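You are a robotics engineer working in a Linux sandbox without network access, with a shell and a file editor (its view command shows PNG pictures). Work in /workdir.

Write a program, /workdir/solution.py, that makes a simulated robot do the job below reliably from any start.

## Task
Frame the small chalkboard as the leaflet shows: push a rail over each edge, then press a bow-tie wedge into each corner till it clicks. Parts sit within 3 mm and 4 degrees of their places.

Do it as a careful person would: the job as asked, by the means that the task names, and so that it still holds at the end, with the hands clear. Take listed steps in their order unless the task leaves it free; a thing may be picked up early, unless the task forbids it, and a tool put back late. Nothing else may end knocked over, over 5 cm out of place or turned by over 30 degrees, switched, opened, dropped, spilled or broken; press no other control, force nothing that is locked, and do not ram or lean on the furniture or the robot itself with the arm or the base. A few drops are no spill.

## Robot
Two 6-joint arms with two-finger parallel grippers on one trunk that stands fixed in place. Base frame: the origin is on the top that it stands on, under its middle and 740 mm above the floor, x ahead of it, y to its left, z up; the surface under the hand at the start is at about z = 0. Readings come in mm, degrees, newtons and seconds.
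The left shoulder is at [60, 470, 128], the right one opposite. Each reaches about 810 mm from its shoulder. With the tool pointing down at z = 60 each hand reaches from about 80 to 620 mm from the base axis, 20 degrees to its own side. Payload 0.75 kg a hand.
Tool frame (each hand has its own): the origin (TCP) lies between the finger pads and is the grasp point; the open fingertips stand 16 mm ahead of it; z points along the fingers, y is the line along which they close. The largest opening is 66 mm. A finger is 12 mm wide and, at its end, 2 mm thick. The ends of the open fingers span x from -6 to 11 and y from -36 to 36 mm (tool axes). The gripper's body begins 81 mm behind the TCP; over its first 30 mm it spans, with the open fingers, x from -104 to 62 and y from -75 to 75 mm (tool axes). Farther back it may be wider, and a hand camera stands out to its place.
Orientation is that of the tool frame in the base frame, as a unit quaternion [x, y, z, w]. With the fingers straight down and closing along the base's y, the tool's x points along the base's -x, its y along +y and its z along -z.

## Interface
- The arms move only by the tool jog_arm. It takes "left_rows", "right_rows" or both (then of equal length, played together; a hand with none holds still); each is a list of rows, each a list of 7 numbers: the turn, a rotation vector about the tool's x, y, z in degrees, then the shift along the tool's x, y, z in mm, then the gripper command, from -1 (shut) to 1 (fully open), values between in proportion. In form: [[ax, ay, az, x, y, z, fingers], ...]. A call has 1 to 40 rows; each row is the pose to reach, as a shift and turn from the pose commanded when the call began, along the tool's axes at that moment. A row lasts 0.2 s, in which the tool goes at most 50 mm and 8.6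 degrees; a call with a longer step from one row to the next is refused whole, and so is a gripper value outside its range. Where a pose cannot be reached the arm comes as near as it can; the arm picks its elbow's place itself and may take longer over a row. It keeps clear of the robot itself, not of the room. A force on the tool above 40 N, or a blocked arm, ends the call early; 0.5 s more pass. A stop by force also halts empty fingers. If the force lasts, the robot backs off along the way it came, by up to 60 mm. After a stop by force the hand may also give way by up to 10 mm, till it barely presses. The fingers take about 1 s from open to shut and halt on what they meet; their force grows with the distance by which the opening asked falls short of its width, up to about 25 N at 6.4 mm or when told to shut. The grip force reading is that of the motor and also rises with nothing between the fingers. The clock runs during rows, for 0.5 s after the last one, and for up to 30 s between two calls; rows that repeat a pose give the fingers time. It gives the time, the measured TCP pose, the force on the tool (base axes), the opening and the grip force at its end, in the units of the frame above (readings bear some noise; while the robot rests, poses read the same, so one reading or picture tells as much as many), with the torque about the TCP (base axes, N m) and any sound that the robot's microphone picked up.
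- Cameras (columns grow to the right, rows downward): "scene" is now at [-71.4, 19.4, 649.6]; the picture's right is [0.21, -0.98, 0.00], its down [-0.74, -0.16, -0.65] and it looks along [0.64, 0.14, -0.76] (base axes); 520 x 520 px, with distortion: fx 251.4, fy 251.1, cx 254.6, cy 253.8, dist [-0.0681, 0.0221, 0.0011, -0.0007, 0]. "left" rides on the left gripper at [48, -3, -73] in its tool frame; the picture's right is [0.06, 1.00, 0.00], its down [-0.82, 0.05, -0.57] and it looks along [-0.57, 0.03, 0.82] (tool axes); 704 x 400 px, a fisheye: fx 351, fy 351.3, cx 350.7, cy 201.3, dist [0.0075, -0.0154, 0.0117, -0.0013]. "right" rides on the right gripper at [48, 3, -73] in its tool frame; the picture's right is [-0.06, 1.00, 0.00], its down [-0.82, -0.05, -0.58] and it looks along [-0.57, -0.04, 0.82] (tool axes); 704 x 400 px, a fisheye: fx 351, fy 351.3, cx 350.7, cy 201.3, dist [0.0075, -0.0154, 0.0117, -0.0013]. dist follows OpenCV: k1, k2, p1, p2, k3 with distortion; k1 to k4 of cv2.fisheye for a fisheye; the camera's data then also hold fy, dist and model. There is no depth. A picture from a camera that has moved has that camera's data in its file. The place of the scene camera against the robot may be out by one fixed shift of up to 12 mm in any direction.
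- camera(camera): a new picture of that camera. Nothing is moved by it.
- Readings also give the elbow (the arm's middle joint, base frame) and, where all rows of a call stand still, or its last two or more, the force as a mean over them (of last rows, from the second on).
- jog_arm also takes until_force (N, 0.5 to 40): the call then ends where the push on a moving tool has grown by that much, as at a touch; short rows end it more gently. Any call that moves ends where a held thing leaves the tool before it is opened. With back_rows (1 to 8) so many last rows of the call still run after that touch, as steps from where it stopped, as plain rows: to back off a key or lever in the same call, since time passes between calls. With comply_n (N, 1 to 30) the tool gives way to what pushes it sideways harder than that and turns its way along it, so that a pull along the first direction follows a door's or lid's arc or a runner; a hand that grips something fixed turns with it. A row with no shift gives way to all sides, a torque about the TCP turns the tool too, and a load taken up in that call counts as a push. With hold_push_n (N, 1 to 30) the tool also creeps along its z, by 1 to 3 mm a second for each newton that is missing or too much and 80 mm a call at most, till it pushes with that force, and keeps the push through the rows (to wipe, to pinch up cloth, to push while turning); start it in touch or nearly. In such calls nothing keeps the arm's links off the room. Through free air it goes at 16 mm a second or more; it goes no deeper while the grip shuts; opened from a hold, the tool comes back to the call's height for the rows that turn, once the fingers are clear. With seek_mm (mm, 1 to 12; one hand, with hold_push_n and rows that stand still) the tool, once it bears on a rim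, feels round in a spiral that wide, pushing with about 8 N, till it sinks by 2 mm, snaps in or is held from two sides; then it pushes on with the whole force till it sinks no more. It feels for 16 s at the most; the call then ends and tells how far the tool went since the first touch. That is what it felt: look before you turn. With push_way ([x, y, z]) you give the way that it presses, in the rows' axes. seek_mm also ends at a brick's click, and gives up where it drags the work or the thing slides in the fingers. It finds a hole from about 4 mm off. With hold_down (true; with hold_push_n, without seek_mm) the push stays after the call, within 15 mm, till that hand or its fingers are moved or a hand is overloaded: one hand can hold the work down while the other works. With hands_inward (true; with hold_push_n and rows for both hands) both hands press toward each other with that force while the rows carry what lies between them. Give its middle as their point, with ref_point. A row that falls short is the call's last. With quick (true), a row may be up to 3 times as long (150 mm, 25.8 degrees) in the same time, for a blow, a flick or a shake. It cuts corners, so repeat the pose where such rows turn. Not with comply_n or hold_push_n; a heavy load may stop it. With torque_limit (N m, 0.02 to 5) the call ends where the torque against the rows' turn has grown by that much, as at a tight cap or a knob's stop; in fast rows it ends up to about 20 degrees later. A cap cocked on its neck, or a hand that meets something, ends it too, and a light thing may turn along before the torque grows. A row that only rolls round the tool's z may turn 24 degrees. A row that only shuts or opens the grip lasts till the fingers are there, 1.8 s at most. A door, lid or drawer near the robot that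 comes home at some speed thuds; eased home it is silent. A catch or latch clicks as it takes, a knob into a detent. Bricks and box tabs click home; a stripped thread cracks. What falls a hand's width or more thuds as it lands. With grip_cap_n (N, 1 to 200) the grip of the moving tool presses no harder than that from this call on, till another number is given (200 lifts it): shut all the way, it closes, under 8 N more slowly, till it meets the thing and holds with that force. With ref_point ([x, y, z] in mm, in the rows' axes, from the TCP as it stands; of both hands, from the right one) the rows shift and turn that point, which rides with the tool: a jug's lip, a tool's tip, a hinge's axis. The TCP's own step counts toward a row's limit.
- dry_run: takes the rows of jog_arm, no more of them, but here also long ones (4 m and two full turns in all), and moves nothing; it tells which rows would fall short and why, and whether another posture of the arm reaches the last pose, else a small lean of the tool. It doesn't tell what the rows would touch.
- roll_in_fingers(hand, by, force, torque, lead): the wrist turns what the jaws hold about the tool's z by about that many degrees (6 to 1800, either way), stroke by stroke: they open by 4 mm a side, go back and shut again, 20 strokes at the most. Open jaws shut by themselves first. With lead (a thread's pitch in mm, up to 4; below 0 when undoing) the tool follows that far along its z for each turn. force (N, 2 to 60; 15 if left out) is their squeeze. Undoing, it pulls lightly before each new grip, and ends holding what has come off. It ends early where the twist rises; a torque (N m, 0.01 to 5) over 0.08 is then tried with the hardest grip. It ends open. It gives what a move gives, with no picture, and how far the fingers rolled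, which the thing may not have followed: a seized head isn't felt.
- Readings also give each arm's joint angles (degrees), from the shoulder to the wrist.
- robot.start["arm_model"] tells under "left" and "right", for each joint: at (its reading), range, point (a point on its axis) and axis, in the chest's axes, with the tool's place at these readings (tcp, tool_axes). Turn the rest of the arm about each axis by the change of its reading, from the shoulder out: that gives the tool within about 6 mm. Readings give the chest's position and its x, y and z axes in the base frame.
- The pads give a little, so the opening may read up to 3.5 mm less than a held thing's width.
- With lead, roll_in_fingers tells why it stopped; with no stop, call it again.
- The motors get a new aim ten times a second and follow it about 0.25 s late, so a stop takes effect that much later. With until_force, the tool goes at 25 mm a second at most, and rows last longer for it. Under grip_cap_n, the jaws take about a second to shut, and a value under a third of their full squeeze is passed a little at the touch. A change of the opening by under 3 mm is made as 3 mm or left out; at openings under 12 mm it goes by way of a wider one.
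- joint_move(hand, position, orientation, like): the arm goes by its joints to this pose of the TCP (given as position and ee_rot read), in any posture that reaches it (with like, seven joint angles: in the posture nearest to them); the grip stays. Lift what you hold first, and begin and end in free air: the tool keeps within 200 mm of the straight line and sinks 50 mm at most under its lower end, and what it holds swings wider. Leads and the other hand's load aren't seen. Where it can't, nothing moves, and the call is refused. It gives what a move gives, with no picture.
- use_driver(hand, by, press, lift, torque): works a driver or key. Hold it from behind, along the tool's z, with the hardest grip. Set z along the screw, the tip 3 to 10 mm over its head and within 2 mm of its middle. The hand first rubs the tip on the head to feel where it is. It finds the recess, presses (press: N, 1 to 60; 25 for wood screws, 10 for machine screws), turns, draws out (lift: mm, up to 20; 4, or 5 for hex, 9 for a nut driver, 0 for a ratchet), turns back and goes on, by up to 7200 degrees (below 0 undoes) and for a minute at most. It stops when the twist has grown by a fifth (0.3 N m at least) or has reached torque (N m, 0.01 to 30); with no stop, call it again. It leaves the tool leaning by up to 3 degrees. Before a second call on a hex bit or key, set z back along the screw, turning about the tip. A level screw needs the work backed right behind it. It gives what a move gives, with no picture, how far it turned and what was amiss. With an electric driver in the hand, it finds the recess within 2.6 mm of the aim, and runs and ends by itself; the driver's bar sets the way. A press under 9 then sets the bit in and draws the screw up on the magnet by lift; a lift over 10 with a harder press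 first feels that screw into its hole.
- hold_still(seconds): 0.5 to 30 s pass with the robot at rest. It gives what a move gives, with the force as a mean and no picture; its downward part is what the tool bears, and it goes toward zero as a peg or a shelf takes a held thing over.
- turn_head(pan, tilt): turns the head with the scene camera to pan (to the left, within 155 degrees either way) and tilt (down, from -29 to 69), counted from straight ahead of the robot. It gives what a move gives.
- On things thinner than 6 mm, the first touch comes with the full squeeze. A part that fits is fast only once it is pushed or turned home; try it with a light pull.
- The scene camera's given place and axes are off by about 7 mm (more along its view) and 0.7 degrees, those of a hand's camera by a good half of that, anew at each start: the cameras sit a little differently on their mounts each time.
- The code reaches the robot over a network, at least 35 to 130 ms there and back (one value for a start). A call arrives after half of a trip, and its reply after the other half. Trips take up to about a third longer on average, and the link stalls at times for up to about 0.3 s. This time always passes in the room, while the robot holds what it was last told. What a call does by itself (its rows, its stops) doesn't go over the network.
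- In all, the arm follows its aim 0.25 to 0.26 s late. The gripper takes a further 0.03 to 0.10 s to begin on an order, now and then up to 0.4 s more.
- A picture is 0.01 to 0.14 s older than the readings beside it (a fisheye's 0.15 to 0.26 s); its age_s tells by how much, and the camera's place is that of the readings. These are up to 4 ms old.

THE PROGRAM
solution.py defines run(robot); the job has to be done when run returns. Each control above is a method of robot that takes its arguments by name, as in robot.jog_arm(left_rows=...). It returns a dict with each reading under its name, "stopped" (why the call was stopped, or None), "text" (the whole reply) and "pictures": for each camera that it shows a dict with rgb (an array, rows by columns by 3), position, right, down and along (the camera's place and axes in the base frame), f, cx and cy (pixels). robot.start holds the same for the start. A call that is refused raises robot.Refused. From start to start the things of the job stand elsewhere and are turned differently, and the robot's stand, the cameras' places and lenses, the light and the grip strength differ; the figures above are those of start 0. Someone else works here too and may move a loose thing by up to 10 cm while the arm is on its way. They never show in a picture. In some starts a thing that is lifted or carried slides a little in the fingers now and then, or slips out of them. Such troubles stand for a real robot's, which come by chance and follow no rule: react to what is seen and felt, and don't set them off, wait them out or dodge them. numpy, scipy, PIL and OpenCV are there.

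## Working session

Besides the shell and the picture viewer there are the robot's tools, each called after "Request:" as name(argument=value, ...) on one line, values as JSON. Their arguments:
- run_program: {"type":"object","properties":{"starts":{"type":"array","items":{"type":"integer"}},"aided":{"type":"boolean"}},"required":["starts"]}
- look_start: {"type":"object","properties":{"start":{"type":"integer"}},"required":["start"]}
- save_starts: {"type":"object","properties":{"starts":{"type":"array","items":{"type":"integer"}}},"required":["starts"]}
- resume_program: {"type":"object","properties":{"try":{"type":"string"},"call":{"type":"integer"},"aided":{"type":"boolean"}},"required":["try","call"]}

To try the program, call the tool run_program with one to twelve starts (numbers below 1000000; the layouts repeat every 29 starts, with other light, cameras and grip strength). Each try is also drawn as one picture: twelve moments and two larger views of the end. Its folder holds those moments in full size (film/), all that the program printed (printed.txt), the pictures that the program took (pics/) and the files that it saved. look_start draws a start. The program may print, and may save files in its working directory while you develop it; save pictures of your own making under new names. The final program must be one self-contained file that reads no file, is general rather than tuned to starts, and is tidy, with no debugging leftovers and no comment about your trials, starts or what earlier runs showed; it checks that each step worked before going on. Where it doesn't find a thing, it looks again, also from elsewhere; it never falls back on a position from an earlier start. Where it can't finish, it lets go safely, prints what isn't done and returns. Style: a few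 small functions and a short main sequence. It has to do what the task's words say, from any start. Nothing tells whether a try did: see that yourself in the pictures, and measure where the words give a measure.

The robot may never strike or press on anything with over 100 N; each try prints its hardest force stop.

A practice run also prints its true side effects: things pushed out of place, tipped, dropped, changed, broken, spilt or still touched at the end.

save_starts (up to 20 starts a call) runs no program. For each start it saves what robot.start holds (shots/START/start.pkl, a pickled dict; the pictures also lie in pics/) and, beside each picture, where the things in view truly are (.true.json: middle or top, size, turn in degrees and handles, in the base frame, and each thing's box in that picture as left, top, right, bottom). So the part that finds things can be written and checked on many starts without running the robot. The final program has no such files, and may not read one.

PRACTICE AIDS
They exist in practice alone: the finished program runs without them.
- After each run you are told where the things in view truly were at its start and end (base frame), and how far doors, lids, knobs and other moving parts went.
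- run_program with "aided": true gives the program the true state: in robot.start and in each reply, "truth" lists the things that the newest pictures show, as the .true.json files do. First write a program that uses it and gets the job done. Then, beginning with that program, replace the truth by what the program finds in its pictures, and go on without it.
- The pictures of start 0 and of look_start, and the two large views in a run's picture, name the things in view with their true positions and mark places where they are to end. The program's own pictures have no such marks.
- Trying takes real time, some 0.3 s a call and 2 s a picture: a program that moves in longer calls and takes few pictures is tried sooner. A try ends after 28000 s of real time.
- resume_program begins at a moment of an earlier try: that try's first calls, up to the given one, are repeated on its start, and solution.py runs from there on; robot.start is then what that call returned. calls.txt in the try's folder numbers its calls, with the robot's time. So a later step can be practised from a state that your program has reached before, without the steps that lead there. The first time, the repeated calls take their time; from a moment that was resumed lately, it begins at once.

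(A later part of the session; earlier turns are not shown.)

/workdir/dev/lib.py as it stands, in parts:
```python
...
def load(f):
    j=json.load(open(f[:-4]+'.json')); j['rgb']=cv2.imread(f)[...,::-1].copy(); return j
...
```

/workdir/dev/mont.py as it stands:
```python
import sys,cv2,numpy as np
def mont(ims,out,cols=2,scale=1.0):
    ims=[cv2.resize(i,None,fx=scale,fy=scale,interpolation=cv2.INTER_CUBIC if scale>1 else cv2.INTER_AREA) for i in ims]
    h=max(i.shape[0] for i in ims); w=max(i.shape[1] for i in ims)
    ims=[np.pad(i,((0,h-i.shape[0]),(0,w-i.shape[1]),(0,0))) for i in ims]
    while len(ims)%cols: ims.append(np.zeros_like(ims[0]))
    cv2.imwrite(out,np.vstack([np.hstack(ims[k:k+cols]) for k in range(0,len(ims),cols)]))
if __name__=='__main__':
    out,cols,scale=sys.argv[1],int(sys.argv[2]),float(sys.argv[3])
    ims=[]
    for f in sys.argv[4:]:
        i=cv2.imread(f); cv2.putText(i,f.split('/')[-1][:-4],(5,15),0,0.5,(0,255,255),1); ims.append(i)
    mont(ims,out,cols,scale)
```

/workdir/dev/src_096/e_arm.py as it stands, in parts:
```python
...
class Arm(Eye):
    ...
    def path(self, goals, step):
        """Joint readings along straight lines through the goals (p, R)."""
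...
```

Request:
run_program(starts=[222,223,224,225,226,227,228,229,230,231,232,233])

```text
start 222: the program ran to its end; ended at 1569 s after 853 calls; force stops 0; side effects: none; picture: runs/096_start222/film.png
truly, at the start (base frame, mm): grooved frame rail middle [221.0, 284.0, 11.0], turned -172.0 degrees; grooved frame rail middle [177.0, -63.0, 11.0], turned -1.0 degrees; grooved frame rail middle [164.0, -160.0, 11.0], turned 0.0 degrees; grooved frame rail middle [112.0, 125.0, 11.0], turned 96.0 degrees; bow-tie wedge middle [337.0, 492.0, 7.0], turned -53.0 degrees; bow-tie wedge middle [379.0, 246.0, 7.0], turned 124.0 degrees; bow-tie wedge middle [372.0, -216.0, 7.0], turned 61.0 degrees; bow-tie wedge middle [241.0, -250.0, 7.0], turned 128.0 degrees; pumpkin leaflet middle [519.0, -535.0, 133.0], turned -90.0 degrees; pumpkin rib middle [330.0, -349.0, 67.0], turned 90.0 degrees; pumpkin rib middle [265.0, -349.0, 67.0], turned 90.0 degrees; slotted oak stand middle [265.0, -535.0, 64.0], turned -90.0 degrees; pumpkin rib middle [200.0, -349.0, 67.0], turned 90.0 degrees; frame leaflet middle [518.0, 96.0, 133.0], turned -90.0 degrees; small lettered chalkboard middle [260.0, 125.0, 8.0], turned -90.0 degrees
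truly, at the end (base frame, mm): grooved frame rail middle [258.0, 219.0, 11.0], turned -180.0 degrees; grooved frame rail middle [352.0, 128.0, 11.0], turned 91.0 degrees; grooved frame rail middle [261.0, 35.0, 11.0], turned 1.0 degrees; grooved frame rail middle [167.0, 126.0, 11.0], turned -89.0 degrees; bow-tie wedge middle [171.0, 36.0, 20.0], turned -89.0 degrees; bow-tie wedge middle [351.0, 38.0, 20.0], turned 1.0 degrees; bow-tie wedge middle [348.0, 218.0, 20.0], turned 91.0 degrees; bow-tie wedge middle [168.0, 216.0, 20.0], turned 1.0 degrees; pumpkin rib middle [265.0, -349.0, 67.0], turned 90.0 degrees; pumpkin rib middle [200.0, -349.0, 67.0], turned 90.0 degrees; pumpkin rib middle [330.0, -349.0, 67.0], turned 90.0 degrees; slotted oak stand middle [265.0, -535.0, 64.0], turned -90.0 degrees; lantern roof middle [185.0, 672.0, 34.0], turned -88.0 degrees; pumpkin leaflet middle [519.0, -535.0, 133.0], turned -90.0 degrees; grooved corner post middle [280.0, 800.0, 70.0], turned 90.0 degrees; grooved corner post middle [210.0, 800.0, 70.0], turned 0.0 degrees
The chalkboard is framed.

start 223: the program ran to its end; ended at 1161 s after 668 calls; force stops 0; side effects: none; picture: runs/096_start223/film.png
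truly, at the start (base frame, mm): grooved frame rail middle [314.0, 424.0, 11.0], turned -179.0 degrees; grooved frame rail middle [274.0, 14.0, 11.0], turned -18.0 degrees; grooved frame rail middle [318.0, -90.0, 11.0], turned -5.0 degrees; grooved frame rail middle [264.0, 347.0, 11.0], turned -177.0 degrees; bow-tie wedge middle [278.0, 507.0, 7.0], turned 110.0 degrees; bow-tie wedge middle [426.0, 504.0, 7.0], turned 34.0 degrees; bow-tie wedge middle [488.0, -126.0, 7.0], turned 66.0 degrees; bow-tie wedge middle [203.0, -174.0, 7.0], turned -20.0 degrees; small lettered chalkboard middle [310.0, 175.0, 8.0], turned -90.0 degrees; frame leaflet middle [544.0, 127.0, 133.0], turned -91.0 degrees; pumpkin rib middle [315.0, -299.0, 67.0], turned 90.0 degrees; pumpkin rib middle [250.0, -299.0, 67.0], turned 90.0 degrees; pumpkin rib middle [380.0, -299.0, 67.0], turned 90.0 degrees; lantern roof middle [235.0, 722.0, 34.0], turned -88.0 degrees; mug middle [585.0, 735.0, 48.0], turned 60.0 degrees
truly, at the end (base frame, mm): grooved frame rail middle [311.0, 269.0, 11.0], turned 180.0 degrees; grooved frame rail middle [218.0, 177.0, 11.0], turned -90.0 degrees; grooved frame rail middle [309.0, 84.0, 11.0], turned 0.0 degrees; grooved frame rail middle [402.0, 176.0, 11.0], turned 90.0 degrees; bow-tie wedge middle [219.0, 87.0, 20.0], turned -90.0 degrees; bow-tie wedge middle [399.0, 86.0, 20.0], turned -180.0 degrees; bow-tie wedge middle [401.0, 266.0, 20.0], turned 89.0 degrees; bow-tie wedge middle [221.0, 267.0, 20.0], turned 179.0 degrees; pumpkin rib middle [250.0, -299.0, 67.0], turned 90.0 degrees; pumpkin rib middle [315.0, -299.0, 67.0], turned 90.0 degrees; pumpkin rib middle [380.0, -299.0, 67.0], turned 90.0 degrees; slotted oak stand middle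 [315.0, -485.0, 64.0], turned -90.0 degrees; lantern roof middle [235.0, 722.0, 34.0], turned -88.0 degrees; pumpkin leaflet middle [569.0, -485.0, 133.0], turned -90.0 degrees; small lettered chalkboard middle [310.0, 177.0, 8.0], turned -90.0 degrees; grooved corner post middle [260.0, 850.0, 70.0], turned 0.0 degrees
The chalkboard is framed.

start 224: the program ran to its end; ended at 1285 s after 735 calls; force stops 0; side effects: none; picture: runs/096_start224/film.png
truly, at the start (base frame, mm): grooved frame rail middle [322.0, 368.0, 11.0], turned 33.0 degrees; grooved frame rail middle [339.0, -78.0, 11.0], turned 1.0 degrees; grooved frame rail middle [310.0, -130.0, 11.0], turned 0.0 degrees; grooved frame rail middle [345.0, -9.0, 11.0], turned -171.0 degrees; bow-tie wedge middle [154.0, 371.0, 7.0], turned 44.0 degrees; bow-tie wedge middle [349.0, 482.0, 7.0], turned -175.0 degrees; bow-tie wedge middle [253.0, -214.0, 7.0], turned 136.0 degrees; bow-tie wedge middle [317.0, -273.0, 7.0], turned -124.0 degrees; small lettered chalkboard middle [310.0, 125.0, 8.0], turned -90.0 degrees; frame leaflet middle [569.0, 125.0, 133.0], turned -90.0 degrees; pumpkin rib middle [315.0, -349.0, 67.0], turned 90.0 degrees; pumpkin rib middle [250.0, -349.0, 67.0], turned 90.0 degrees; pumpkin rib middle [380.0, -349.0, 67.0], turned 90.0 degrees
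truly, at the end (base frame, mm): grooved frame rail middle [313.0, 218.0, 11.0], turned 179.0 degrees; grooved frame rail middle [405.0, 125.0, 11.0], turned 90.0 degrees; grooved frame rail middle [220.0, 127.0, 11.0], turned -91.0 degrees; grooved frame rail middle [312.0, 34.0, 11.0], turned -1.0 degrees; bow-tie wedge middle [402.0, 35.0, 20.0], turned 179.0 degrees; bow-tie wedge middle [221.0, 37.0, 20.0], turned 90.0 degrees; bow-tie wedge middle [403.0, 215.0, 20.0], turned -91.0 degrees; bow-tie wedge middle [223.0, 217.0, 20.0], turned -1.0 degrees; pumpkin rib middle [250.0, -349.0, 67.0], turned 90.0 degrees; pumpkin rib middle [315.0, -349.0, 67.0], turned 90.0 degrees; pumpkin rib middle [380.0, -349.0, 67.0], turned 90.0 degrees; slotted oak stand middle [315.0, -535.0, 64.0], turned -90.0 degrees; lantern roof middle [235.0, 672.0, 34.0], turned -88.0 degrees; grooved corner post middle [260.0, 800.0, 70.0], turned 0.0 degrees; grooved corner post middle [330.0, 800.0, 70.0], turned 90.0 degrees; carrying ring middle [100.0, 730.0, 24.0], turned -60.0 degrees
The chalkboard is framed.

start 225: the program ran to its end; ended at 1531 s after 866 calls; force stops 0; side effects: none; picture: runs/096_start225/film.png
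truly, at the start (base frame, mm): grooved frame rail middle [381.0, 467.0, 11.0], turned -164.0 degrees; grooved frame rail middle [308.0, 56.0, 11.0], turned -170.0 degrees; grooved frame rail middle [291.0, -66.0, 11.0], turned 179.0 degrees; grooved frame rail middle [394.0, 615.0, 11.0], turned -24.0 degrees; bow-tie wedge middle [415.0, 338.0, 7.0], turned -175.0 degrees; bow-tie wedge middle [347.0, 360.0, 7.0], turned 85.0 degrees; bow-tie wedge middle [227.0, -186.0, 7.0], turned 80.0 degrees; bow-tie wedge middle [466.0, 70.0, 7.0], turned 72.0 degrees; pumpkin rib middle [300.0, -249.0, 67.0], turned 90.0 degrees; pumpkin rib middle [365.0, -249.0, 67.0], turned 90.0 degrees; pumpkin rib middle [430.0, -249.0, 67.0], turned 90.0 degrees; small lettered chalkboard middle [360.0, 225.0, 8.0], turned -90.0 degrees; frame leaflet middle [619.0, 225.0, 133.0], turned -90.0 degrees; lantern roof middle [285.0, 772.0, 34.0], turned -88.0 degrees
truly, at the end (base frame, mm): grooved frame rail middle [450.0, 226.0, 11.0], turned 90.0 degrees; grooved frame rail middle [357.0, 134.0, 11.0], turned 0.0 degrees; grooved frame rail middle [265.0, 227.0, 11.0], turned -90.0 degrees; grooved frame rail middle [357.0, 318.0, 11.0], turned 180.0 degrees; bow-tie wedge middle [267.0, 137.0, 20.0], turned 90.0 degrees; bow-tie wedge middle [447.0, 135.0, 20.0], turned 0.0 degrees; bow-tie wedge middle [267.0, 317.0, 20.0], turned 0.0 degrees; bow-tie wedge middle [447.0, 316.0, 20.0], turned 90.0 degrees; pumpkin rib middle [300.0, -249.0, 67.0], turned 90.0 degrees; pumpkin rib middle [365.0, -249.0, 67.0], turned 90.0 degrees; slotted oak stand middle [365.0, -435.0, 64.0], turned -90.0 degrees; pumpkin rib middle [430.0, -249.0, 67.0], turned 90.0 degrees; small lettered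 chalkboard middle [358.0, 226.0, 8.0], turned -90.0 degrees; lantern roof middle [285.0, 772.0, 34.0], turned -88.0 degrees; pumpkin leaflet middle [619.0, -435.0, 133.0], turned -90.0 degrees
The chalkboard is framed.

start 226: the program ran to its end; ended at 1759 s after 938 calls; force stops 1, the hardest at 42 N; side effects: none; picture: runs/096_start226/film.png
truly, at the start (base frame, mm): grooved frame rail middle [294.0, 386.0, 11.0], turned -168.0 degrees; grooved frame rail middle [372.0, -59.0, 11.0], turned -3.0 degrees; grooved frame rail middle [448.0, -156.0, 11.0], turned 160.0 degrees; grooved frame rail middle [269.0, 272.0, 11.0], turned -173.0 degrees; bow-tie wedge middle [426.0, 279.0, 7.0], turned -64.0 degrees; bow-tie wedge middle [367.0, 479.0, 7.0], turned 166.0 degrees; bow-tie wedge middle [383.0, 7.0, 7.0], turned -19.0 degrees; bow-tie wedge middle [213.0, -226.0, 7.0], turned -63.0 degrees; small lettered chalkboard middle [360.0, 125.0, 8.0], turned -90.0 degrees; frame leaflet middle [593.0, 238.0, 133.0], turned -93.0 degrees; pumpkin rib middle [300.0, -349.0, 67.0], turned 90.0 degrees; pumpkin rib middle [365.0, -349.0, 67.0], turned 90.0 degrees; pumpkin rib middle [430.0, -349.0, 67.0], turned 90.0 degrees
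truly, at the end (base frame, mm): grooved frame rail middle [356.0, 214.0, 11.0], turned -178.0 degrees; grooved frame rail middle [451.0, 125.0, 11.0], turned 92.0 degrees; grooved frame rail middle [362.0, 30.0, 11.0], turned 1.0 degrees; grooved frame rail middle [267.0, 120.0, 11.0], turned -88.0 degrees; bow-tie wedge middle [452.0, 34.0, 20.0], turned -178.0 degrees; bow-tie wedge middle [272.0, 30.0, 20.0], turned 92.0 degrees; bow-tie wedge middle [446.0, 215.0, 20.0], turned 92.0 degrees; bow-tie wedge middle [266.0, 210.0, 20.0], turned 2.0 degrees; pumpkin rib middle [300.0, -349.0, 67.0], turned 90.0 degrees; pumpkin rib middle [365.0, -349.0, 67.0], turned 90.0 degrees; pumpkin rib middle [430.0, -349.0, 67.0], turned 90.0 degrees; slotted oak stand middle [365.0, -535.0, 64.0], turned -90.0 degrees; lantern roof middle [285.0, 672.0, 34.0], turned -88.0 degrees; carrying ring middle [150.0, 730.0, 24.0], turned -60.0 degrees; grooved corner post middle [310.0, 800.0, 70.0], turned 0.0 degrees; grooved corner post middle [380.0, 800.0, 70.0], turned 90.0 degrees
The chalkboard is framed.

start 227: the program ran to its end; ended at 1472 s after 794 calls; force stops 0; side effects: none; picture: runs/096_start227/film.png
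truly, at the start (base frame, mm): grooved frame rail middle [402.0, 408.0, 11.0], turned 3.0 degrees; grooved frame rail middle [347.0, -66.0, 11.0], turned 6.0 degrees; grooved frame rail middle [360.0, -130.0, 11.0], turned 0.0 degrees; grooved frame rail middle [305.0, 270.0, 11.0], turned -169.0 degrees; bow-tie wedge middle [181.0, 399.0, 7.0], turned -176.0 degrees; bow-tie wedge middle [504.0, 503.0, 7.0], turned 61.0 degrees; bow-tie wedge middle [241.0, -198.0, 7.0], turned 63.0 degrees; bow-tie wedge middle [203.0, 44.0, 7.0], turned 145.0 degrees; small lettered chalkboard middle [360.0, 125.0, 8.0], turned -90.0 degrees; frame leaflet middle [598.0, 68.0, 133.0], turned -95.0 degrees; pumpkin rib middle [300.0, -349.0, 67.0], turned 90.0 degrees; pumpkin rib middle [365.0, -349.0, 67.0], turned 90.0 degrees; pumpkin rib middle [430.0, -349.0, 67.0], turned 90.0 degrees; lantern roof middle [285.0, 672.0, 34.0], turned -88.0 degrees
truly, at the end (base frame, mm): grooved frame rail middle [358.0, 218.0, 11.0], turned -179.0 degrees; grooved frame rail middle [360.0, 34.0, 11.0], turned 1.0 degrees; grooved frame rail middle [267.0, 125.0, 11.0], turned -89.0 degrees; grooved frame rail middle [451.0, 127.0, 11.0], turned 91.0 degrees; bow-tie wedge middle [270.0, 35.0, 20.0], turned 91.0 degrees; bow-tie wedge middle [450.0, 37.0, 20.0], turned 1.0 degrees; bow-tie wedge middle [268.0, 215.0, 20.0], turned -179.0 degrees; bow-tie wedge middle [448.0, 217.0, 20.0], turned -89.0 degrees; pumpkin rib middle [300.0, -349.0, 67.0], turned 90.0 degrees; pumpkin rib middle [365.0, -349.0, 67.0], turned 90.0 degrees; pumpkin rib middle [430.0, -349.0, 67.0], turned 90.0 degrees; slotted oak stand middle [365.0, -535.0, 64.0], turned -90.0 degrees; lantern roof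 middle [285.0, 672.0, 34.0], turned -88.0 degrees; carrying ring middle [150.0, 730.0, 24.0], turned -60.0 degrees; grooved corner post middle [310.0, 800.0, 70.0], turned 0.0 degrees; grooved corner post middle [380.0, 800.0, 70.0], turned 90.0 degrees
The chalkboard is framed.

start 228: the program ran to its end; ended at 1187 s after 652 calls; force stops 0; side effects: none; picture: runs/096_start228/film.png
truly, at the start (base frame, mm): grooved frame rail middle [369.0, 396.0, 11.0], turned -170.0 degrees; grooved frame rail middle [312.0, -82.0, 11.0], turned 168.0 degrees; grooved frame rail middle [421.0, -188.0, 11.0], turned -167.0 degrees; grooved frame rail middle [377.0, 299.0, 11.0], turned 172.0 degrees; bow-tie wedge middle [365.0, 487.0, 7.0], turned 109.0 degrees; bow-tie wedge middle [540.0, 483.0, 7.0], turned 111.0 degrees; bow-tie wedge middle [243.0, 23.0, 7.0], turned 166.0 degrees; bow-tie wedge middle [237.0, 82.0, 7.0], turned 102.0 degrees; pumpkin rib middle [365.0, -349.0, 67.0], turned 90.0 degrees; pumpkin rib middle [430.0, -349.0, 67.0], turned 90.0 degrees; slotted oak stand middle [365.0, -535.0, 64.0], turned -90.0 degrees; pumpkin rib middle [300.0, -349.0, 67.0], turned 90.0 degrees; pumpkin leaflet middle [619.0, -535.0, 133.0], turned -90.0 degrees; small lettered chalkboard middle [360.0, 125.0, 8.0], turned -90.0 degrees; frame leaflet middle [614.0, 158.0, 133.0], turned -89.0 degrees
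truly, at the end (base frame, mm): grooved frame rail middle [362.0, 217.0, 11.0], turned 180.0 degrees; grooved frame rail middle [362.0, 32.0, 11.0], turned 0.0 degrees; grooved frame rail middle [269.0, 125.0, 11.0], turned -90.0 degrees; grooved frame rail middle [454.0, 124.0, 11.0], turned 90.0 degrees; bow-tie wedge middle [271.0, 35.0, 20.0], turned -90.0 degrees; bow-tie wedge middle [452.0, 214.0, 20.0], turned 89.0 degrees; bow-tie wedge middle [272.0, 216.0, 20.0], turned 0.0 degrees; bow-tie wedge middle [452.0, 34.0, 20.0], turned 179.0 degrees; pumpkin rib middle [300.0, -349.0, 67.0], turned 90.0 degrees; pumpkin rib middle [365.0, -349.0, 67.0], turned 90.0 degrees; pumpkin rib middle [430.0, -349.0, 67.0], turned 90.0 degrees; slotted oak stand middle [365.0, -535.0, 64.0], turned -90.0 degrees; lantern roof middle [285.0, 672.0, 34.0], turned -88.0 degrees; carrying ring middle [150.0, 730.0, 24.0], turned -60.0 degrees; grooved corner post middle [310.0, 800.0, 70.0], turned 0.0 degrees; grooved corner post middle [380.0, 800.0, 70.0], turned 90.0 degrees
The chalkboard is framed.

start 229: the program ran to its end; ended at 1612 s after 882 calls; force stops 0; side effects: none; picture: runs/096_start229/film.png
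truly, at the start (base frame, mm): grooved frame rail middle [333.0, 382.0, 11.0], turned 171.0 degrees; grooved frame rail middle [350.0, -71.0, 11.0], turned -2.0 degrees; grooved frame rail middle [307.0, -173.0, 11.0], turned 9.0 degrees; grooved frame rail middle [312.0, 264.0, 11.0], turned -177.0 degrees; bow-tie wedge middle [183.0, 436.0, 7.0], turned -75.0 degrees; bow-tie wedge middle [504.0, 498.0, 7.0], turned 134.0 degrees; bow-tie wedge middle [329.0, -10.0, 7.0], turned 177.0 degrees; bow-tie wedge middle [462.0, -1.0, 7.0], turned -164.0 degrees; pumpkin rib middle [365.0, -349.0, 67.0], turned 90.0 degrees; pumpkin rib middle [430.0, -349.0, 67.0], turned 90.0 degrees; slotted oak stand middle [365.0, -535.0, 64.0], turned -90.0 degrees; pumpkin rib middle [300.0, -349.0, 67.0], turned 90.0 degrees; pumpkin leaflet middle [619.0, -535.0, 133.0], turned -90.0 degrees; small lettered chalkboard middle [360.0, 125.0, 8.0], turned -90.0 degrees; lantern roof middle [285.0, 672.0, 34.0], turned -88.0 degrees; frame leaflet middle [609.0, 88.0, 133.0], turned -88.0 degrees
truly, at the end (base frame, mm): grooved frame rail middle [359.0, 223.0, 11.0], turned 180.0 degrees; grooved frame rail middle [452.0, 130.0, 11.0], turned 90.0 degrees; grooved frame rail middle [359.0, 39.0, 11.0], turned 0.0 degrees; grooved frame rail middle [267.0, 132.0, 11.0], turned -90.0 degrees; bow-tie wedge middle [269.0, 42.0, 20.0], turned 90.0 degrees; bow-tie wedge middle [449.0, 40.0, 20.0], turned 0.0 degrees; bow-tie wedge middle [269.0, 222.0, 20.0], turned 180.0 degrees; bow-tie wedge middle [450.0, 220.0, 20.0], turned -90.0 degrees; pumpkin rib middle [300.0, -349.0, 67.0], turned 90.0 degrees; pumpkin rib middle [365.0, -349.0, 67.0], turned 90.0 degrees; pumpkin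 rib middle [430.0, -349.0, 67.0], turned 90.0 degrees; slotted oak stand middle [365.0, -535.0, 64.0], turned -90.0 degrees; lantern roof middle [285.0, 672.0, 34.0], turned -88.0 degrees; carrying ring middle [150.0, 730.0, 24.0], turned -60.0 degrees; grooved corner post middle [310.0, 800.0, 70.0], turned 0.0 degrees; grooved corner post middle [380.0, 800.0, 70.0], turned 90.0 degrees
The chalkboard is framed.

start 230: the program ran to its end; ended at 1274 s after 697 calls; force stops 0; side effects: none; picture: runs/096_start230/film.png
truly, at the start (base frame, mm): grooved frame rail middle [313.0, 454.0, 11.0], turned 170.0 degrees; grooved frame rail middle [225.0, -17.0, 11.0], turned 10.0 degrees; grooved frame rail middle [425.0, -160.0, 11.0], turned 4.0 degrees; grooved frame rail middle [370.0, 354.0, 11.0], turned -173.0 degrees; bow-tie wedge middle [395.0, 529.0, 7.0], turned -3.0 degrees; bow-tie wedge middle [349.0, 272.0, 7.0], turned -153.0 degrees; bow-tie wedge middle [568.0, -222.0, 7.0], turned 13.0 degrees; bow-tie wedge middle [405.0, -45.0, 7.0], turned 141.0 degrees; small lettered chalkboard middle [360.0, 125.0, 8.0], turned -90.0 degrees; frame leaflet middle [616.0, 110.0, 133.0], turned -91.0 degrees; pumpkin rib middle [300.0, -349.0, 67.0], turned 90.0 degrees; pumpkin rib middle [365.0, -349.0, 67.0], turned 90.0 degrees; pumpkin rib middle [430.0, -349.0, 67.0], turned 90.0 degrees
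truly, at the end (base frame, mm): grooved frame rail middle [359.0, 217.0, 11.0], turned -179.0 degrees; grooved frame rail middle [363.0, 33.0, 11.0], turned 1.0 degrees; grooved frame rail middle [269.0, 124.0, 11.0], turned -89.0 degrees; grooved frame rail middle [453.0, 126.0, 11.0], turned 91.0 degrees; bow-tie wedge middle [273.0, 34.0, 20.0], turned -89.0 degrees; bow-tie wedge middle [453.0, 36.0, 20.0], turned 1.0 degrees; bow-tie wedge middle [269.0, 214.0, 20.0], turned -179.0 degrees; bow-tie wedge middle [449.0, 216.0, 20.0], turned -89.0 degrees; pumpkin rib middle [300.0, -349.0, 67.0], turned 90.0 degrees; pumpkin rib middle [365.0, -349.0, 67.0], turned 90.0 degrees; pumpkin rib middle [430.0, -349.0, 67.0], turned 90.0 degrees; slotted oak stand middle [365.0, -535.0, 64.0], turned -90.0 degrees; lantern roof middle [285.0, 672.0, 34.0], turned -88.0 degrees; carrying ring middle [150.0, 730.0, 24.0], turned -60.0 degrees; grooved corner post middle [310.0, 800.0, 70.0], turned 0.0 degrees; grooved corner post middle [380.0, 800.0, 70.0], turned 90.0 degrees
The chalkboard is framed.

start 231: the program ran to its end; ended at 1313 s after 757 calls; force stops 0; side effects: none; picture: runs/096_start231/film.png
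truly, at the start (base frame, mm): grooved frame rail middle [324.0, 372.0, 11.0], turned 180.0 degrees; grooved frame rail middle [353.0, -67.0, 11.0], turned 3.0 degrees; grooved frame rail middle [290.0, -166.0, 11.0], turned -2.0 degrees; grooved frame rail middle [370.0, 310.0, 11.0], turned -179.0 degrees; bow-tie wedge middle [244.0, 170.0, 7.0], turned 179.0 degrees; bow-tie wedge middle [186.0, 456.0, 7.0], turned -105.0 degrees; bow-tie wedge middle [392.0, -5.0, 7.0], turned 53.0 degrees; bow-tie wedge middle [436.0, -209.0, 7.0], turned -169.0 degrees; small lettered chalkboard middle [360.0, 125.0, 8.0], turned -90.0 degrees; frame leaflet middle [600.0, 180.0, 133.0], turned -89.0 degrees; pumpkin rib middle [300.0, -349.0, 67.0], turned 90.0 degrees; pumpkin rib middle [365.0, -349.0, 67.0], turned 90.0 degrees; pumpkin rib middle [430.0, -349.0, 67.0], turned 90.0 degrees
truly, at the end (base frame, mm): grooved frame rail middle [360.0, 218.0, 11.0], turned 179.0 degrees; grooved frame rail middle [358.0, 34.0, 11.0], turned -1.0 degrees; grooved frame rail middle [267.0, 127.0, 11.0], turned -91.0 degrees; grooved frame rail middle [451.0, 124.0, 11.0], turned 89.0 degrees; bow-tie wedge middle [450.0, 214.0, 20.0], turned -91.0 degrees; bow-tie wedge middle [268.0, 37.0, 20.0], turned 89.0 degrees; bow-tie wedge middle [448.0, 34.0, 20.0], turned 179.0 degrees; bow-tie wedge middle [270.0, 217.0, 20.0], turned -1.0 degrees; pumpkin rib middle [300.0, -349.0, 67.0], turned 90.0 degrees; pumpkin rib middle [365.0, -349.0, 67.0], turned 90.0 degrees; pumpkin rib middle [430.0, -349.0, 67.0], turned 90.0 degrees; slotted oak stand middle [365.0, -535.0, 64.0], turned -90.0 degrees; lantern roof middle [285.0, 672.0, 34.0], turned -88.0 degrees; carrying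 ring middle [150.0, 730.0, 24.0], turned -60.0 degrees; grooved corner post middle [310.0, 800.0, 70.0], turned 0.0 degrees; grooved corner post middle [380.0, 800.0, 70.0], turned 90.0 degrees
The chalkboard is framed.

start 232: the program ran to its end; ended at 1394 s after 812 calls; force stops 0; side effects: none; picture: runs/096_start232/film.png
truly, at the start (base frame, mm): grooved frame rail middle [298.0, 423.0, 11.0], turned 96.0 degrees; grooved frame rail middle [296.0, -28.0, 11.0], turned 172.0 degrees; grooved frame rail middle [292.0, -134.0, 11.0], turned 3.0 degrees; grooved frame rail middle [245.0, 272.0, 11.0], turned -3.0 degrees; bow-tie wedge middle [491.0, 461.0, 7.0], turned 8.0 degrees; bow-tie wedge middle [444.0, 324.0, 7.0], turned 124.0 degrees; bow-tie wedge middle [229.0, -227.0, 7.0], turned -60.0 degrees; bow-tie wedge middle [399.0, -242.0, 7.0], turned -50.0 degrees; small lettered chalkboard middle [360.0, 125.0, 8.0], turned -90.0 degrees; pumpkin rib middle [365.0, -349.0, 67.0], turned 90.0 degrees; pumpkin rib middle [300.0, -349.0, 67.0], turned 90.0 degrees; pumpkin rib middle [430.0, -349.0, 67.0], turned 90.0 degrees; frame leaflet middle [605.0, 202.0, 133.0], turned -93.0 degrees
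truly, at the end (base frame, mm): grooved frame rail middle [363.0, 214.0, 11.0], turned -179.0 degrees; grooved frame rail middle [273.0, 120.0, 11.0], turned -89.0 degrees; grooved frame rail middle [366.0, 30.0, 11.0], turned 1.0 degrees; grooved frame rail middle [457.0, 124.0, 11.0], turned 91.0 degrees; bow-tie wedge middle [456.0, 34.0, 20.0], turned 1.0 degrees; bow-tie wedge middle [276.0, 30.0, 20.0], turned -89.0 degrees; bow-tie wedge middle [453.0, 214.0, 20.0], turned -89.0 degrees; bow-tie wedge middle [273.0, 210.0, 20.0], turned -179.0 degrees; pumpkin rib middle [300.0, -349.0, 67.0], turned 90.0 degrees; pumpkin rib middle [365.0, -349.0, 67.0], turned 90.0 degrees; pumpkin rib middle [430.0, -349.0, 67.0], turned 90.0 degrees; slotted oak stand middle [365.0, -535.0, 64.0], turned -90.0 degrees; lantern roof middle [285.0, 672.0, 34.0], turned -88.0 degrees; carrying ring middle [150.0, 730.0, 24.0], turned -60.0 degrees; grooved corner post middle [310.0, 800.0, 70.0], turned 0.0 degrees; grooved corner post middle [380.0, 800.0, 70.0], turned 90.0 degrees
The chalkboard is framed.

start 233: the program ran to its end; ended at 1479 s after 787 calls; force stops 0; side effects: none; picture: runs/096_start233/film.png
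truly, at the start (base frame, mm): grooved frame rail middle [368.0, 389.0, 11.0], turned 2.0 degrees; grooved frame rail middle [349.0, -31.0, 11.0], turned 23.0 degrees; grooved frame rail middle [522.0, -236.0, 11.0], turned -177.0 degrees; grooved frame rail middle [314.0, 313.0, 11.0], turned -170.0 degrees; bow-tie wedge middle [388.0, 475.0, 7.0], turned 108.0 degrees; bow-tie wedge middle [588.0, 485.0, 7.0], turned 20.0 degrees; bow-tie wedge middle [183.0, -221.0, 7.0], turned 93.0 degrees; bow-tie wedge middle [370.0, -202.0, 7.0], turned -111.0 degrees; small lettered chalkboard middle [360.0, 125.0, 8.0], turned -90.0 degrees; pumpkin rib middle [300.0, -349.0, 67.0], turned 90.0 degrees; frame leaflet middle [609.0, 154.0, 133.0], turned -91.0 degrees; pumpkin rib middle [365.0, -349.0, 67.0], turned 90.0 degrees; pumpkin rib middle [430.0, -349.0, 67.0], turned 90.0 degrees; lantern roof middle [285.0, 672.0, 34.0], turned -88.0 degrees; mug middle [635.0, 685.0, 48.0], turned 60.0 degrees; grooved corner post middle [380.0, 800.0, 70.0], turned 90.0 degrees
truly, at the end (base frame, mm): grooved frame rail middle [362.0, 218.0, 11.0], turned 179.0 degrees; grooved frame rail middle [360.0, 34.0, 11.0], turned -1.0 degrees; grooved frame rail middle [269.0, 128.0, 11.0], turned -91.0 degrees; grooved frame rail middle [453.0, 125.0, 11.0], turned 89.0 degrees; bow-tie wedge middle [270.0, 38.0, 20.0], turned -91.0 degrees; bow-tie wedge middle [450.0, 35.0, 20.0], turned -1.0 degrees; bow-tie wedge middle [272.0, 218.0, 20.0], turned 179.0 degrees; bow-tie wedge middle [452.0, 215.0, 20.0], turned -91.0 degrees; pumpkin rib middle [300.0, -349.0, 67.0], turned 90.0 degrees; pumpkin rib middle [365.0, -349.0, 67.0], turned 90.0 degrees; pumpkin rib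 middle [430.0, -349.0, 67.0], turned 90.0 degrees; slotted oak stand middle [365.0, -535.0, 64.0], turned -90.0 degrees; lantern roof middle [285.0, 672.0, 34.0], turned -88.0 degrees; carrying ring middle [150.0, 730.0, 24.0], turned -60.0 degrees; grooved corner post middle [310.0, 800.0, 70.0], turned 0.0 degrees; grooved corner post middle [380.0, 800.0, 70.0], turned 90.0 degrees
The chalkboard is framed.
```

```bash
cd /workdir; cmp solution.py runs/096_start233/solution.py && echo same; for s in $(seq 222 233); do d=runs/096_start$s; echo "$s slips: $(grep -c 'left the tool' $d/calls.txt) $(grep 'left the tool' $d/calls.txt | cut -d' ' -f1 | tr '\n' ' ')"; done; grep -v "as much as was asked" runs/096_start226/calls.txt | grep -i "stop\|force" | cut -c1-260; ls runs/096_start226/pics | wc -l; sed -n 1,25p dev/pv.py | cut -c1-200
```

```text
same
222 slips: 0 
223 slips: 0 
224 slips: 0 
225 slips: 0 
226 slips: 0 
227 slips: 0 
228 slips: 0 
229 slips: 0 
230 slips: 0 
231 slips: 0 
232 slips: 0 
233 slips: 0 
278
"""pv.py run  [from to (picture order)] : list or montage of a plain run's pictures"""
from lib import *
import mont
d=rundir(sys.argv[1]); opt=dict(a.split('=') for a in sys.argv if '=' in a)
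fs=sorted((f for f in glob.glob(d+'/pics/*.png') if not os.path.basename(f).startswith('000')),key=lambda f:int(os.path.basename(f).split('_')[0]))
calls=[l.split() for l in open(d+'/calls.txt') if 'camera' in l]
ks=[int(a) for a in sys.argv[2:] if a.isdigit()]
if not ks:
    for k,(f,c) in enumerate(zip(fs,calls)):
        j=json.load(open(f[:-4]+'.json')); p=np.array(j['position']); a=np.array(j['along']); q=p-a*(p[2]-20)/a[2]
        print(f"{k}:c{c[0]}"+('H' if 'scene' in f else f"({q[0]:.0f},{q[1]:.0f})"+'r'*('right' in f)+'^'*int(p[2]>190)),end=' ')
else:
    x0,y0,x1,y1=map(int,opt.get('crop','250,40,470,220').split(',')); ims=[]
    for k in ks:
        im=cv2.imread(fs[k])[y0:y1,x0:x1]; im=np.uint8(255*(im/255.)**.6); s=float(opt.get('sc',1)); im=cv2.resize(im,None,fx=s,fy=s,interpolation=cv2.INTER_CUBIC)
        cv2.putText(im,f'{k} c{calls[k][0]}',(3,13),0,.45,(0,255,255),1); ims.append(im)
    mont.mont(ims,'m1.png',int(opt.get('cols',6)))
```

View /workdir/runs/096_start226/film.png

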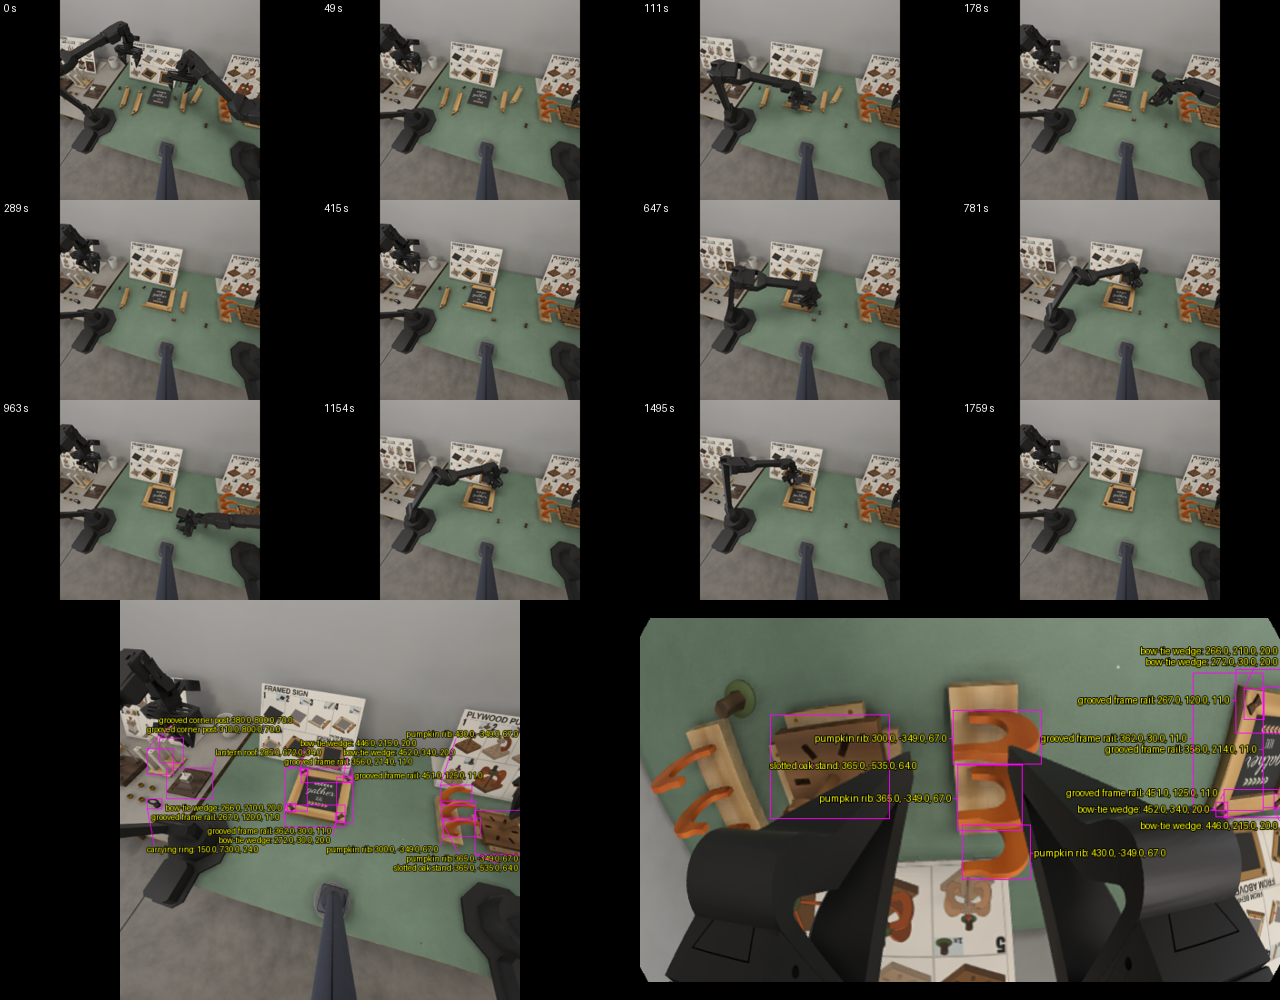

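```bash
cd /workdir; for s in 226; do cut -d' ' -f4- runs/096_start$s/calls.txt | cut -c1-110 | sort | uniq -c | sort -rn | head; done; echo ---; grep -c "left the tool" runs/092_start216/calls.txt runs/092_start216/trace.txt; cut -d' ' -f4- runs/092_start216/calls.txt | cut -c1-110 | sort | uniq -c | sort -rn | head; echo ---; for s in $(seq 222 233); do echo "$s $(cut -d' ' -f4- runs/096_start$s/calls.txt | grep -v '^\(jog_arm\|camera\|dry_run\|turn_head\|joint_move\)$' | cut -c1-70 | sort | uniq -c | tr '\n' ';')"; done; cat runs/096_start226/printed.txt | tail -5 | cut -c1-200
```

```text
    716 jog_arm
    136 camera
     75 dry_run
     10 turn_head
      1 joint_move
---
runs/092_start216/calls.txt:0
runs/092_start216/trace.txt:2
   1002 jog_arm
    196 camera
    113 dry_run
     18 turn_head
      1 joint_move
---
222 
223 
224 
225 
226 
227 
228 
229 
230 
231 
232 
233 
The chalkboard is framed.
```

```bash
cd /workdir/dev; cat > t142.py <<'E'
from lib import *
import itertools
for s in range(222, 234):
    d = f'/workdir/runs/096_start{s}'
    fs = sorted((f for f in glob.glob(d+'/pics/*.png') if not os.path.basename(f).startswith('000')), key=lambda f:int(os.path.basename(f).split('_')[0]))
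    calls = [l.split() for l in open(d+'/calls.txt') if 'camera' in l]
    kinds = []
    for k,(f,c) in enumerate(zip(fs,calls)):
        j = json.load(open(f[:-4]+'.json'))
        kinds.append(('H' if 'scene' in f else ('r' if 'right' in f else 'l')+('^' if j['position'][2] > 190 else ''), k, c[0]))
    runs = [(key, list(g)) for key, g in itertools.groupby(kinds, key=lambda t:t[0])]
    print(s, 'surveys', sum(key=='H' for key,_ in runs), 'high views:', [(key, len(g), f'pic{g[0][1]}') for key,g in runs if '^' in key])
E
python t142.py; python - <<'E'
L=[l.split() for l in open('/workdir/runs/096_start226/calls.txt')]
t=[float(l[1]) for l in L]; out=[]
dur=[t[i]-t[i-1] if i else 0 for i in range(len(t))]
# runs of short bow steps, with what follows
i=0
while i<len(L):
    j=i
    while j<len(L) and L[j][3]=='jog_arm': j+=1
    if j-i>=14: print(L[i][0], ' '.join(f'{d:.1f}' for d in dur[i:j]))
    i=j+1
E
```

```text
222 surveys 12 high views: [('l^', 7, 'pic1'), ('r^', 7, 'pic19'), ('l^', 3, 'pic52'), ('l^', 3, 'pic71'), ('l^', 3, 'pic111'), ('r^', 3, 'pic114')]
223 surveys 9 high views: [('l^', 5, 'pic1'), ('l^', 1, 'pic7'), ('r^', 6, 'pic19')]
224 surveys 9 high views: [('l^', 5, 'pic1'), ('l^', 1, 'pic7'), ('r^', 7, 'pic9')]
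225 surveys 10 high views: [('l^', 5, 'pic1'), ('l^', 1, 'pic7'), ('r^', 4, 'pic104'), ('l^', 9, 'pic112')]
226 surveys 10 high views: [('l^', 7, 'pic1'), ('r^', 6, 'pic24'), ('l^', 3, 'pic87'), ('r^', 9, 'pic90')]
227 surveys 11 high views: [('l^', 5, 'pic1'), ('l^', 1, 'pic7'), ('l^', 6, 'pic11'), ('r^', 6, 'pic18')]
228 surveys 10 high views: [('l^', 5, 'pic1'), ('l^', 1, 'pic7'), ('r^', 6, 'pic15')]
229 surveys 10 high views: [('l^', 5, 'pic1'), ('l^', 1, 'pic7'), ('r^', 6, 'pic27'), ('l^', 3, 'pic121'), ('r^', 3, 'pic124')]
230 surveys 10 high views: [('l^', 7, 'pic1'), ('r^', 6, 'pic11')]
231 surveys 9 high views: [('l^', 5, 'pic1'), ('l^', 1, 'pic7'), ('r^', 6, 'pic13')]
232 surveys 9 high views: [('l^', 5, 'pic1'), ('l^', 1, 'pic7'), ('r^', 6, 'pic21')]
233 surveys 12 high views: [('l^', 7, 'pic1'), ('r^', 6, 'pic9'), ('r^', 2, 'pic18'), ('l^', 3, 'pic70')]
325 2.4 2.6 0.8 1.3 2.6 1.2 1.2 1.2 1.2 1.3 1.2 1.2 1.2 1.2 4.0 0.8 1.6 2.7
347 2.0 2.2 2.6 2.6 0.9 1.3 1.2 1.2 1.2 1.2 1.2 1.2 1.2 1.3 1.2 1.2 1.2 1.0 2.6
405 2.4 2.6 0.8 1.3 1.2 1.2 1.2 1.2 1.2 1.2 1.2 1.3 1.2 1.2 0.8 2.6 4.8
423 2.6 2.6 2.6 2.7 2.7 2.6 2.6 2.6 2.6 2.7 2.7 0.8 2.6 2.6 1.2 1.2 1.2 1.3 1.2 1.2 1.2 1.2 4.0 1.2 4.0 1.3 4.0 0.8 2.6 4.7
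454 2.4 2.6 0.8 1.2 1.2 1.2 1.2 1.3 1.2 1.2 0.8 2.6 4.8 1.6 6.0 2.3
481 4.4 2.2 2.4 1.7 2.1 1.0 1.6 2.6 8.7 0.8 2.0 2.5 1.6 2.6 6.7 1.8
509 8.0 1.8 2.3 1.6 2.7 1.0 1.6 2.8 6.5 2.0 2.4 1.4 2.6 1.8
591 2.4 2.6 2.6 2.6 2.7 2.6 2.6 0.8 2.6 2.6 2.7 1.2 1.2 2.6 2.6 2.6 1.2 1.3 1.2 1.2 1.2 1.2 1.2 4.0 1.3 4.0 1.2 4.0 1.2 4.0 0.8 1.7 2.6
628 2.0 2.2 2.6 2.6 0.9 1.2 1.2 1.2 1.2 1.2 4.0 1.2 4.1 1.2 4.0 1.2 4.0 1.3 4.0 1.2 4.0 1.2 4.1 1.2 1.2 4.0 1.2 1.2 1.2 1.2 1.3 1.2 1.2 1.2 1.2 1.2 1.2 1.2 1.0 2.6
672 2.0 2.3 2.6 0.9 1.2 1.2 1.2 1.2 1.2 1.3 1.2 1.2 1.2 1.2 1.2 1.2 1.2 1.3 1.2 1.0 2.6
764 2.5 2.6 2.6 0.8 1.2 1.2 1.3 1.2 1.2 1.2 1.2 1.2 1.2 1.2 0.9 2.6 2.2
782 2.4 2.7 2.6 2.6 2.6 0.8 1.2 2.6 2.6 1.3 1.2 1.2 1.2 1.2 1.2 1.2 1.3 1.2 1.2 1.2 0.8 1.6 2.6
809 2.0 2.2 2.7 2.6 0.8 1.2 1.2 1.2 1.2 1.2 1.3 1.2 1.3 1.2 1.0 2.6
868 2.4 2.6 0.8 1.2 1.2 1.2 1.2 1.2 1.3 1.2 1.2 1.2 1.2 1.2 0.8 2.7 2.2
886 2.4 2.7 2.6 2.6 2.6 2.6 2.6 2.7 0.8 1.2 1.2 2.6 2.6 1.2 1.2 1.3 1.2 1.2 1.2 1.2 1.2 1.2 1.3 1.2 1.2 1.2 1.2 1.2 0.9 1.6 2.6
921 2.0 2.2 2.6 0.9 1.2 1.2 1.2 1.2 1.2 1.2 1.2 1.3 1.2 1.2 1.2 1.0 2.6 4.9
```

```bash
cd /workdir/dev; cat > t143.py <<'E'
from lib import *
import mont
def pics(s):
    d = f'/workdir/runs/096_start{s}'
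    fs = sorted((f for f in glob.glob(d+'/pics/*.png') if not os.path.basename(f).startswith('000')), key=lambda f:int(os.path.basename(f).split('_')[0]))
    return fs, [l.split()[0] for l in open(d+'/calls.txt') if 'camera' in l]
ims=[]
for s,k in [(222,52),(222,71),(222,111),(225,112),(226,87),(227,11),(229,121),(233,70)]:
    fs,c = pics(s)
    for i in range(k-4,k+1):
        im=cv2.imread(fs[i]); im = im[0:270,160:544] if im.shape[1]>600 else cv2.resize(im[100:380,60:460],(384,270))
        im=cv2.resize(np.uint8(255*(im/255.)**.7),(300,211),interpolation=cv2.INTER_AREA)
        cv2.putText(im,f'{s}: {i} c{c[i]}',(3,13),0,.45,(0,255,255),1); ims.append(im)
mont.mont(ims,'m1.png',5)
E
python t143.py; python pv.py 96/226 | tr ' ' '\n' | awk -F'[:c(H]' '$3>=585 && $3<=700' | tr '\n' ' '
```

```text
104:c590(503,-2) 105:c627(502,-3) 106:c671(507,-8) 107:c696(403,163) 108:c700(360,212) 
```

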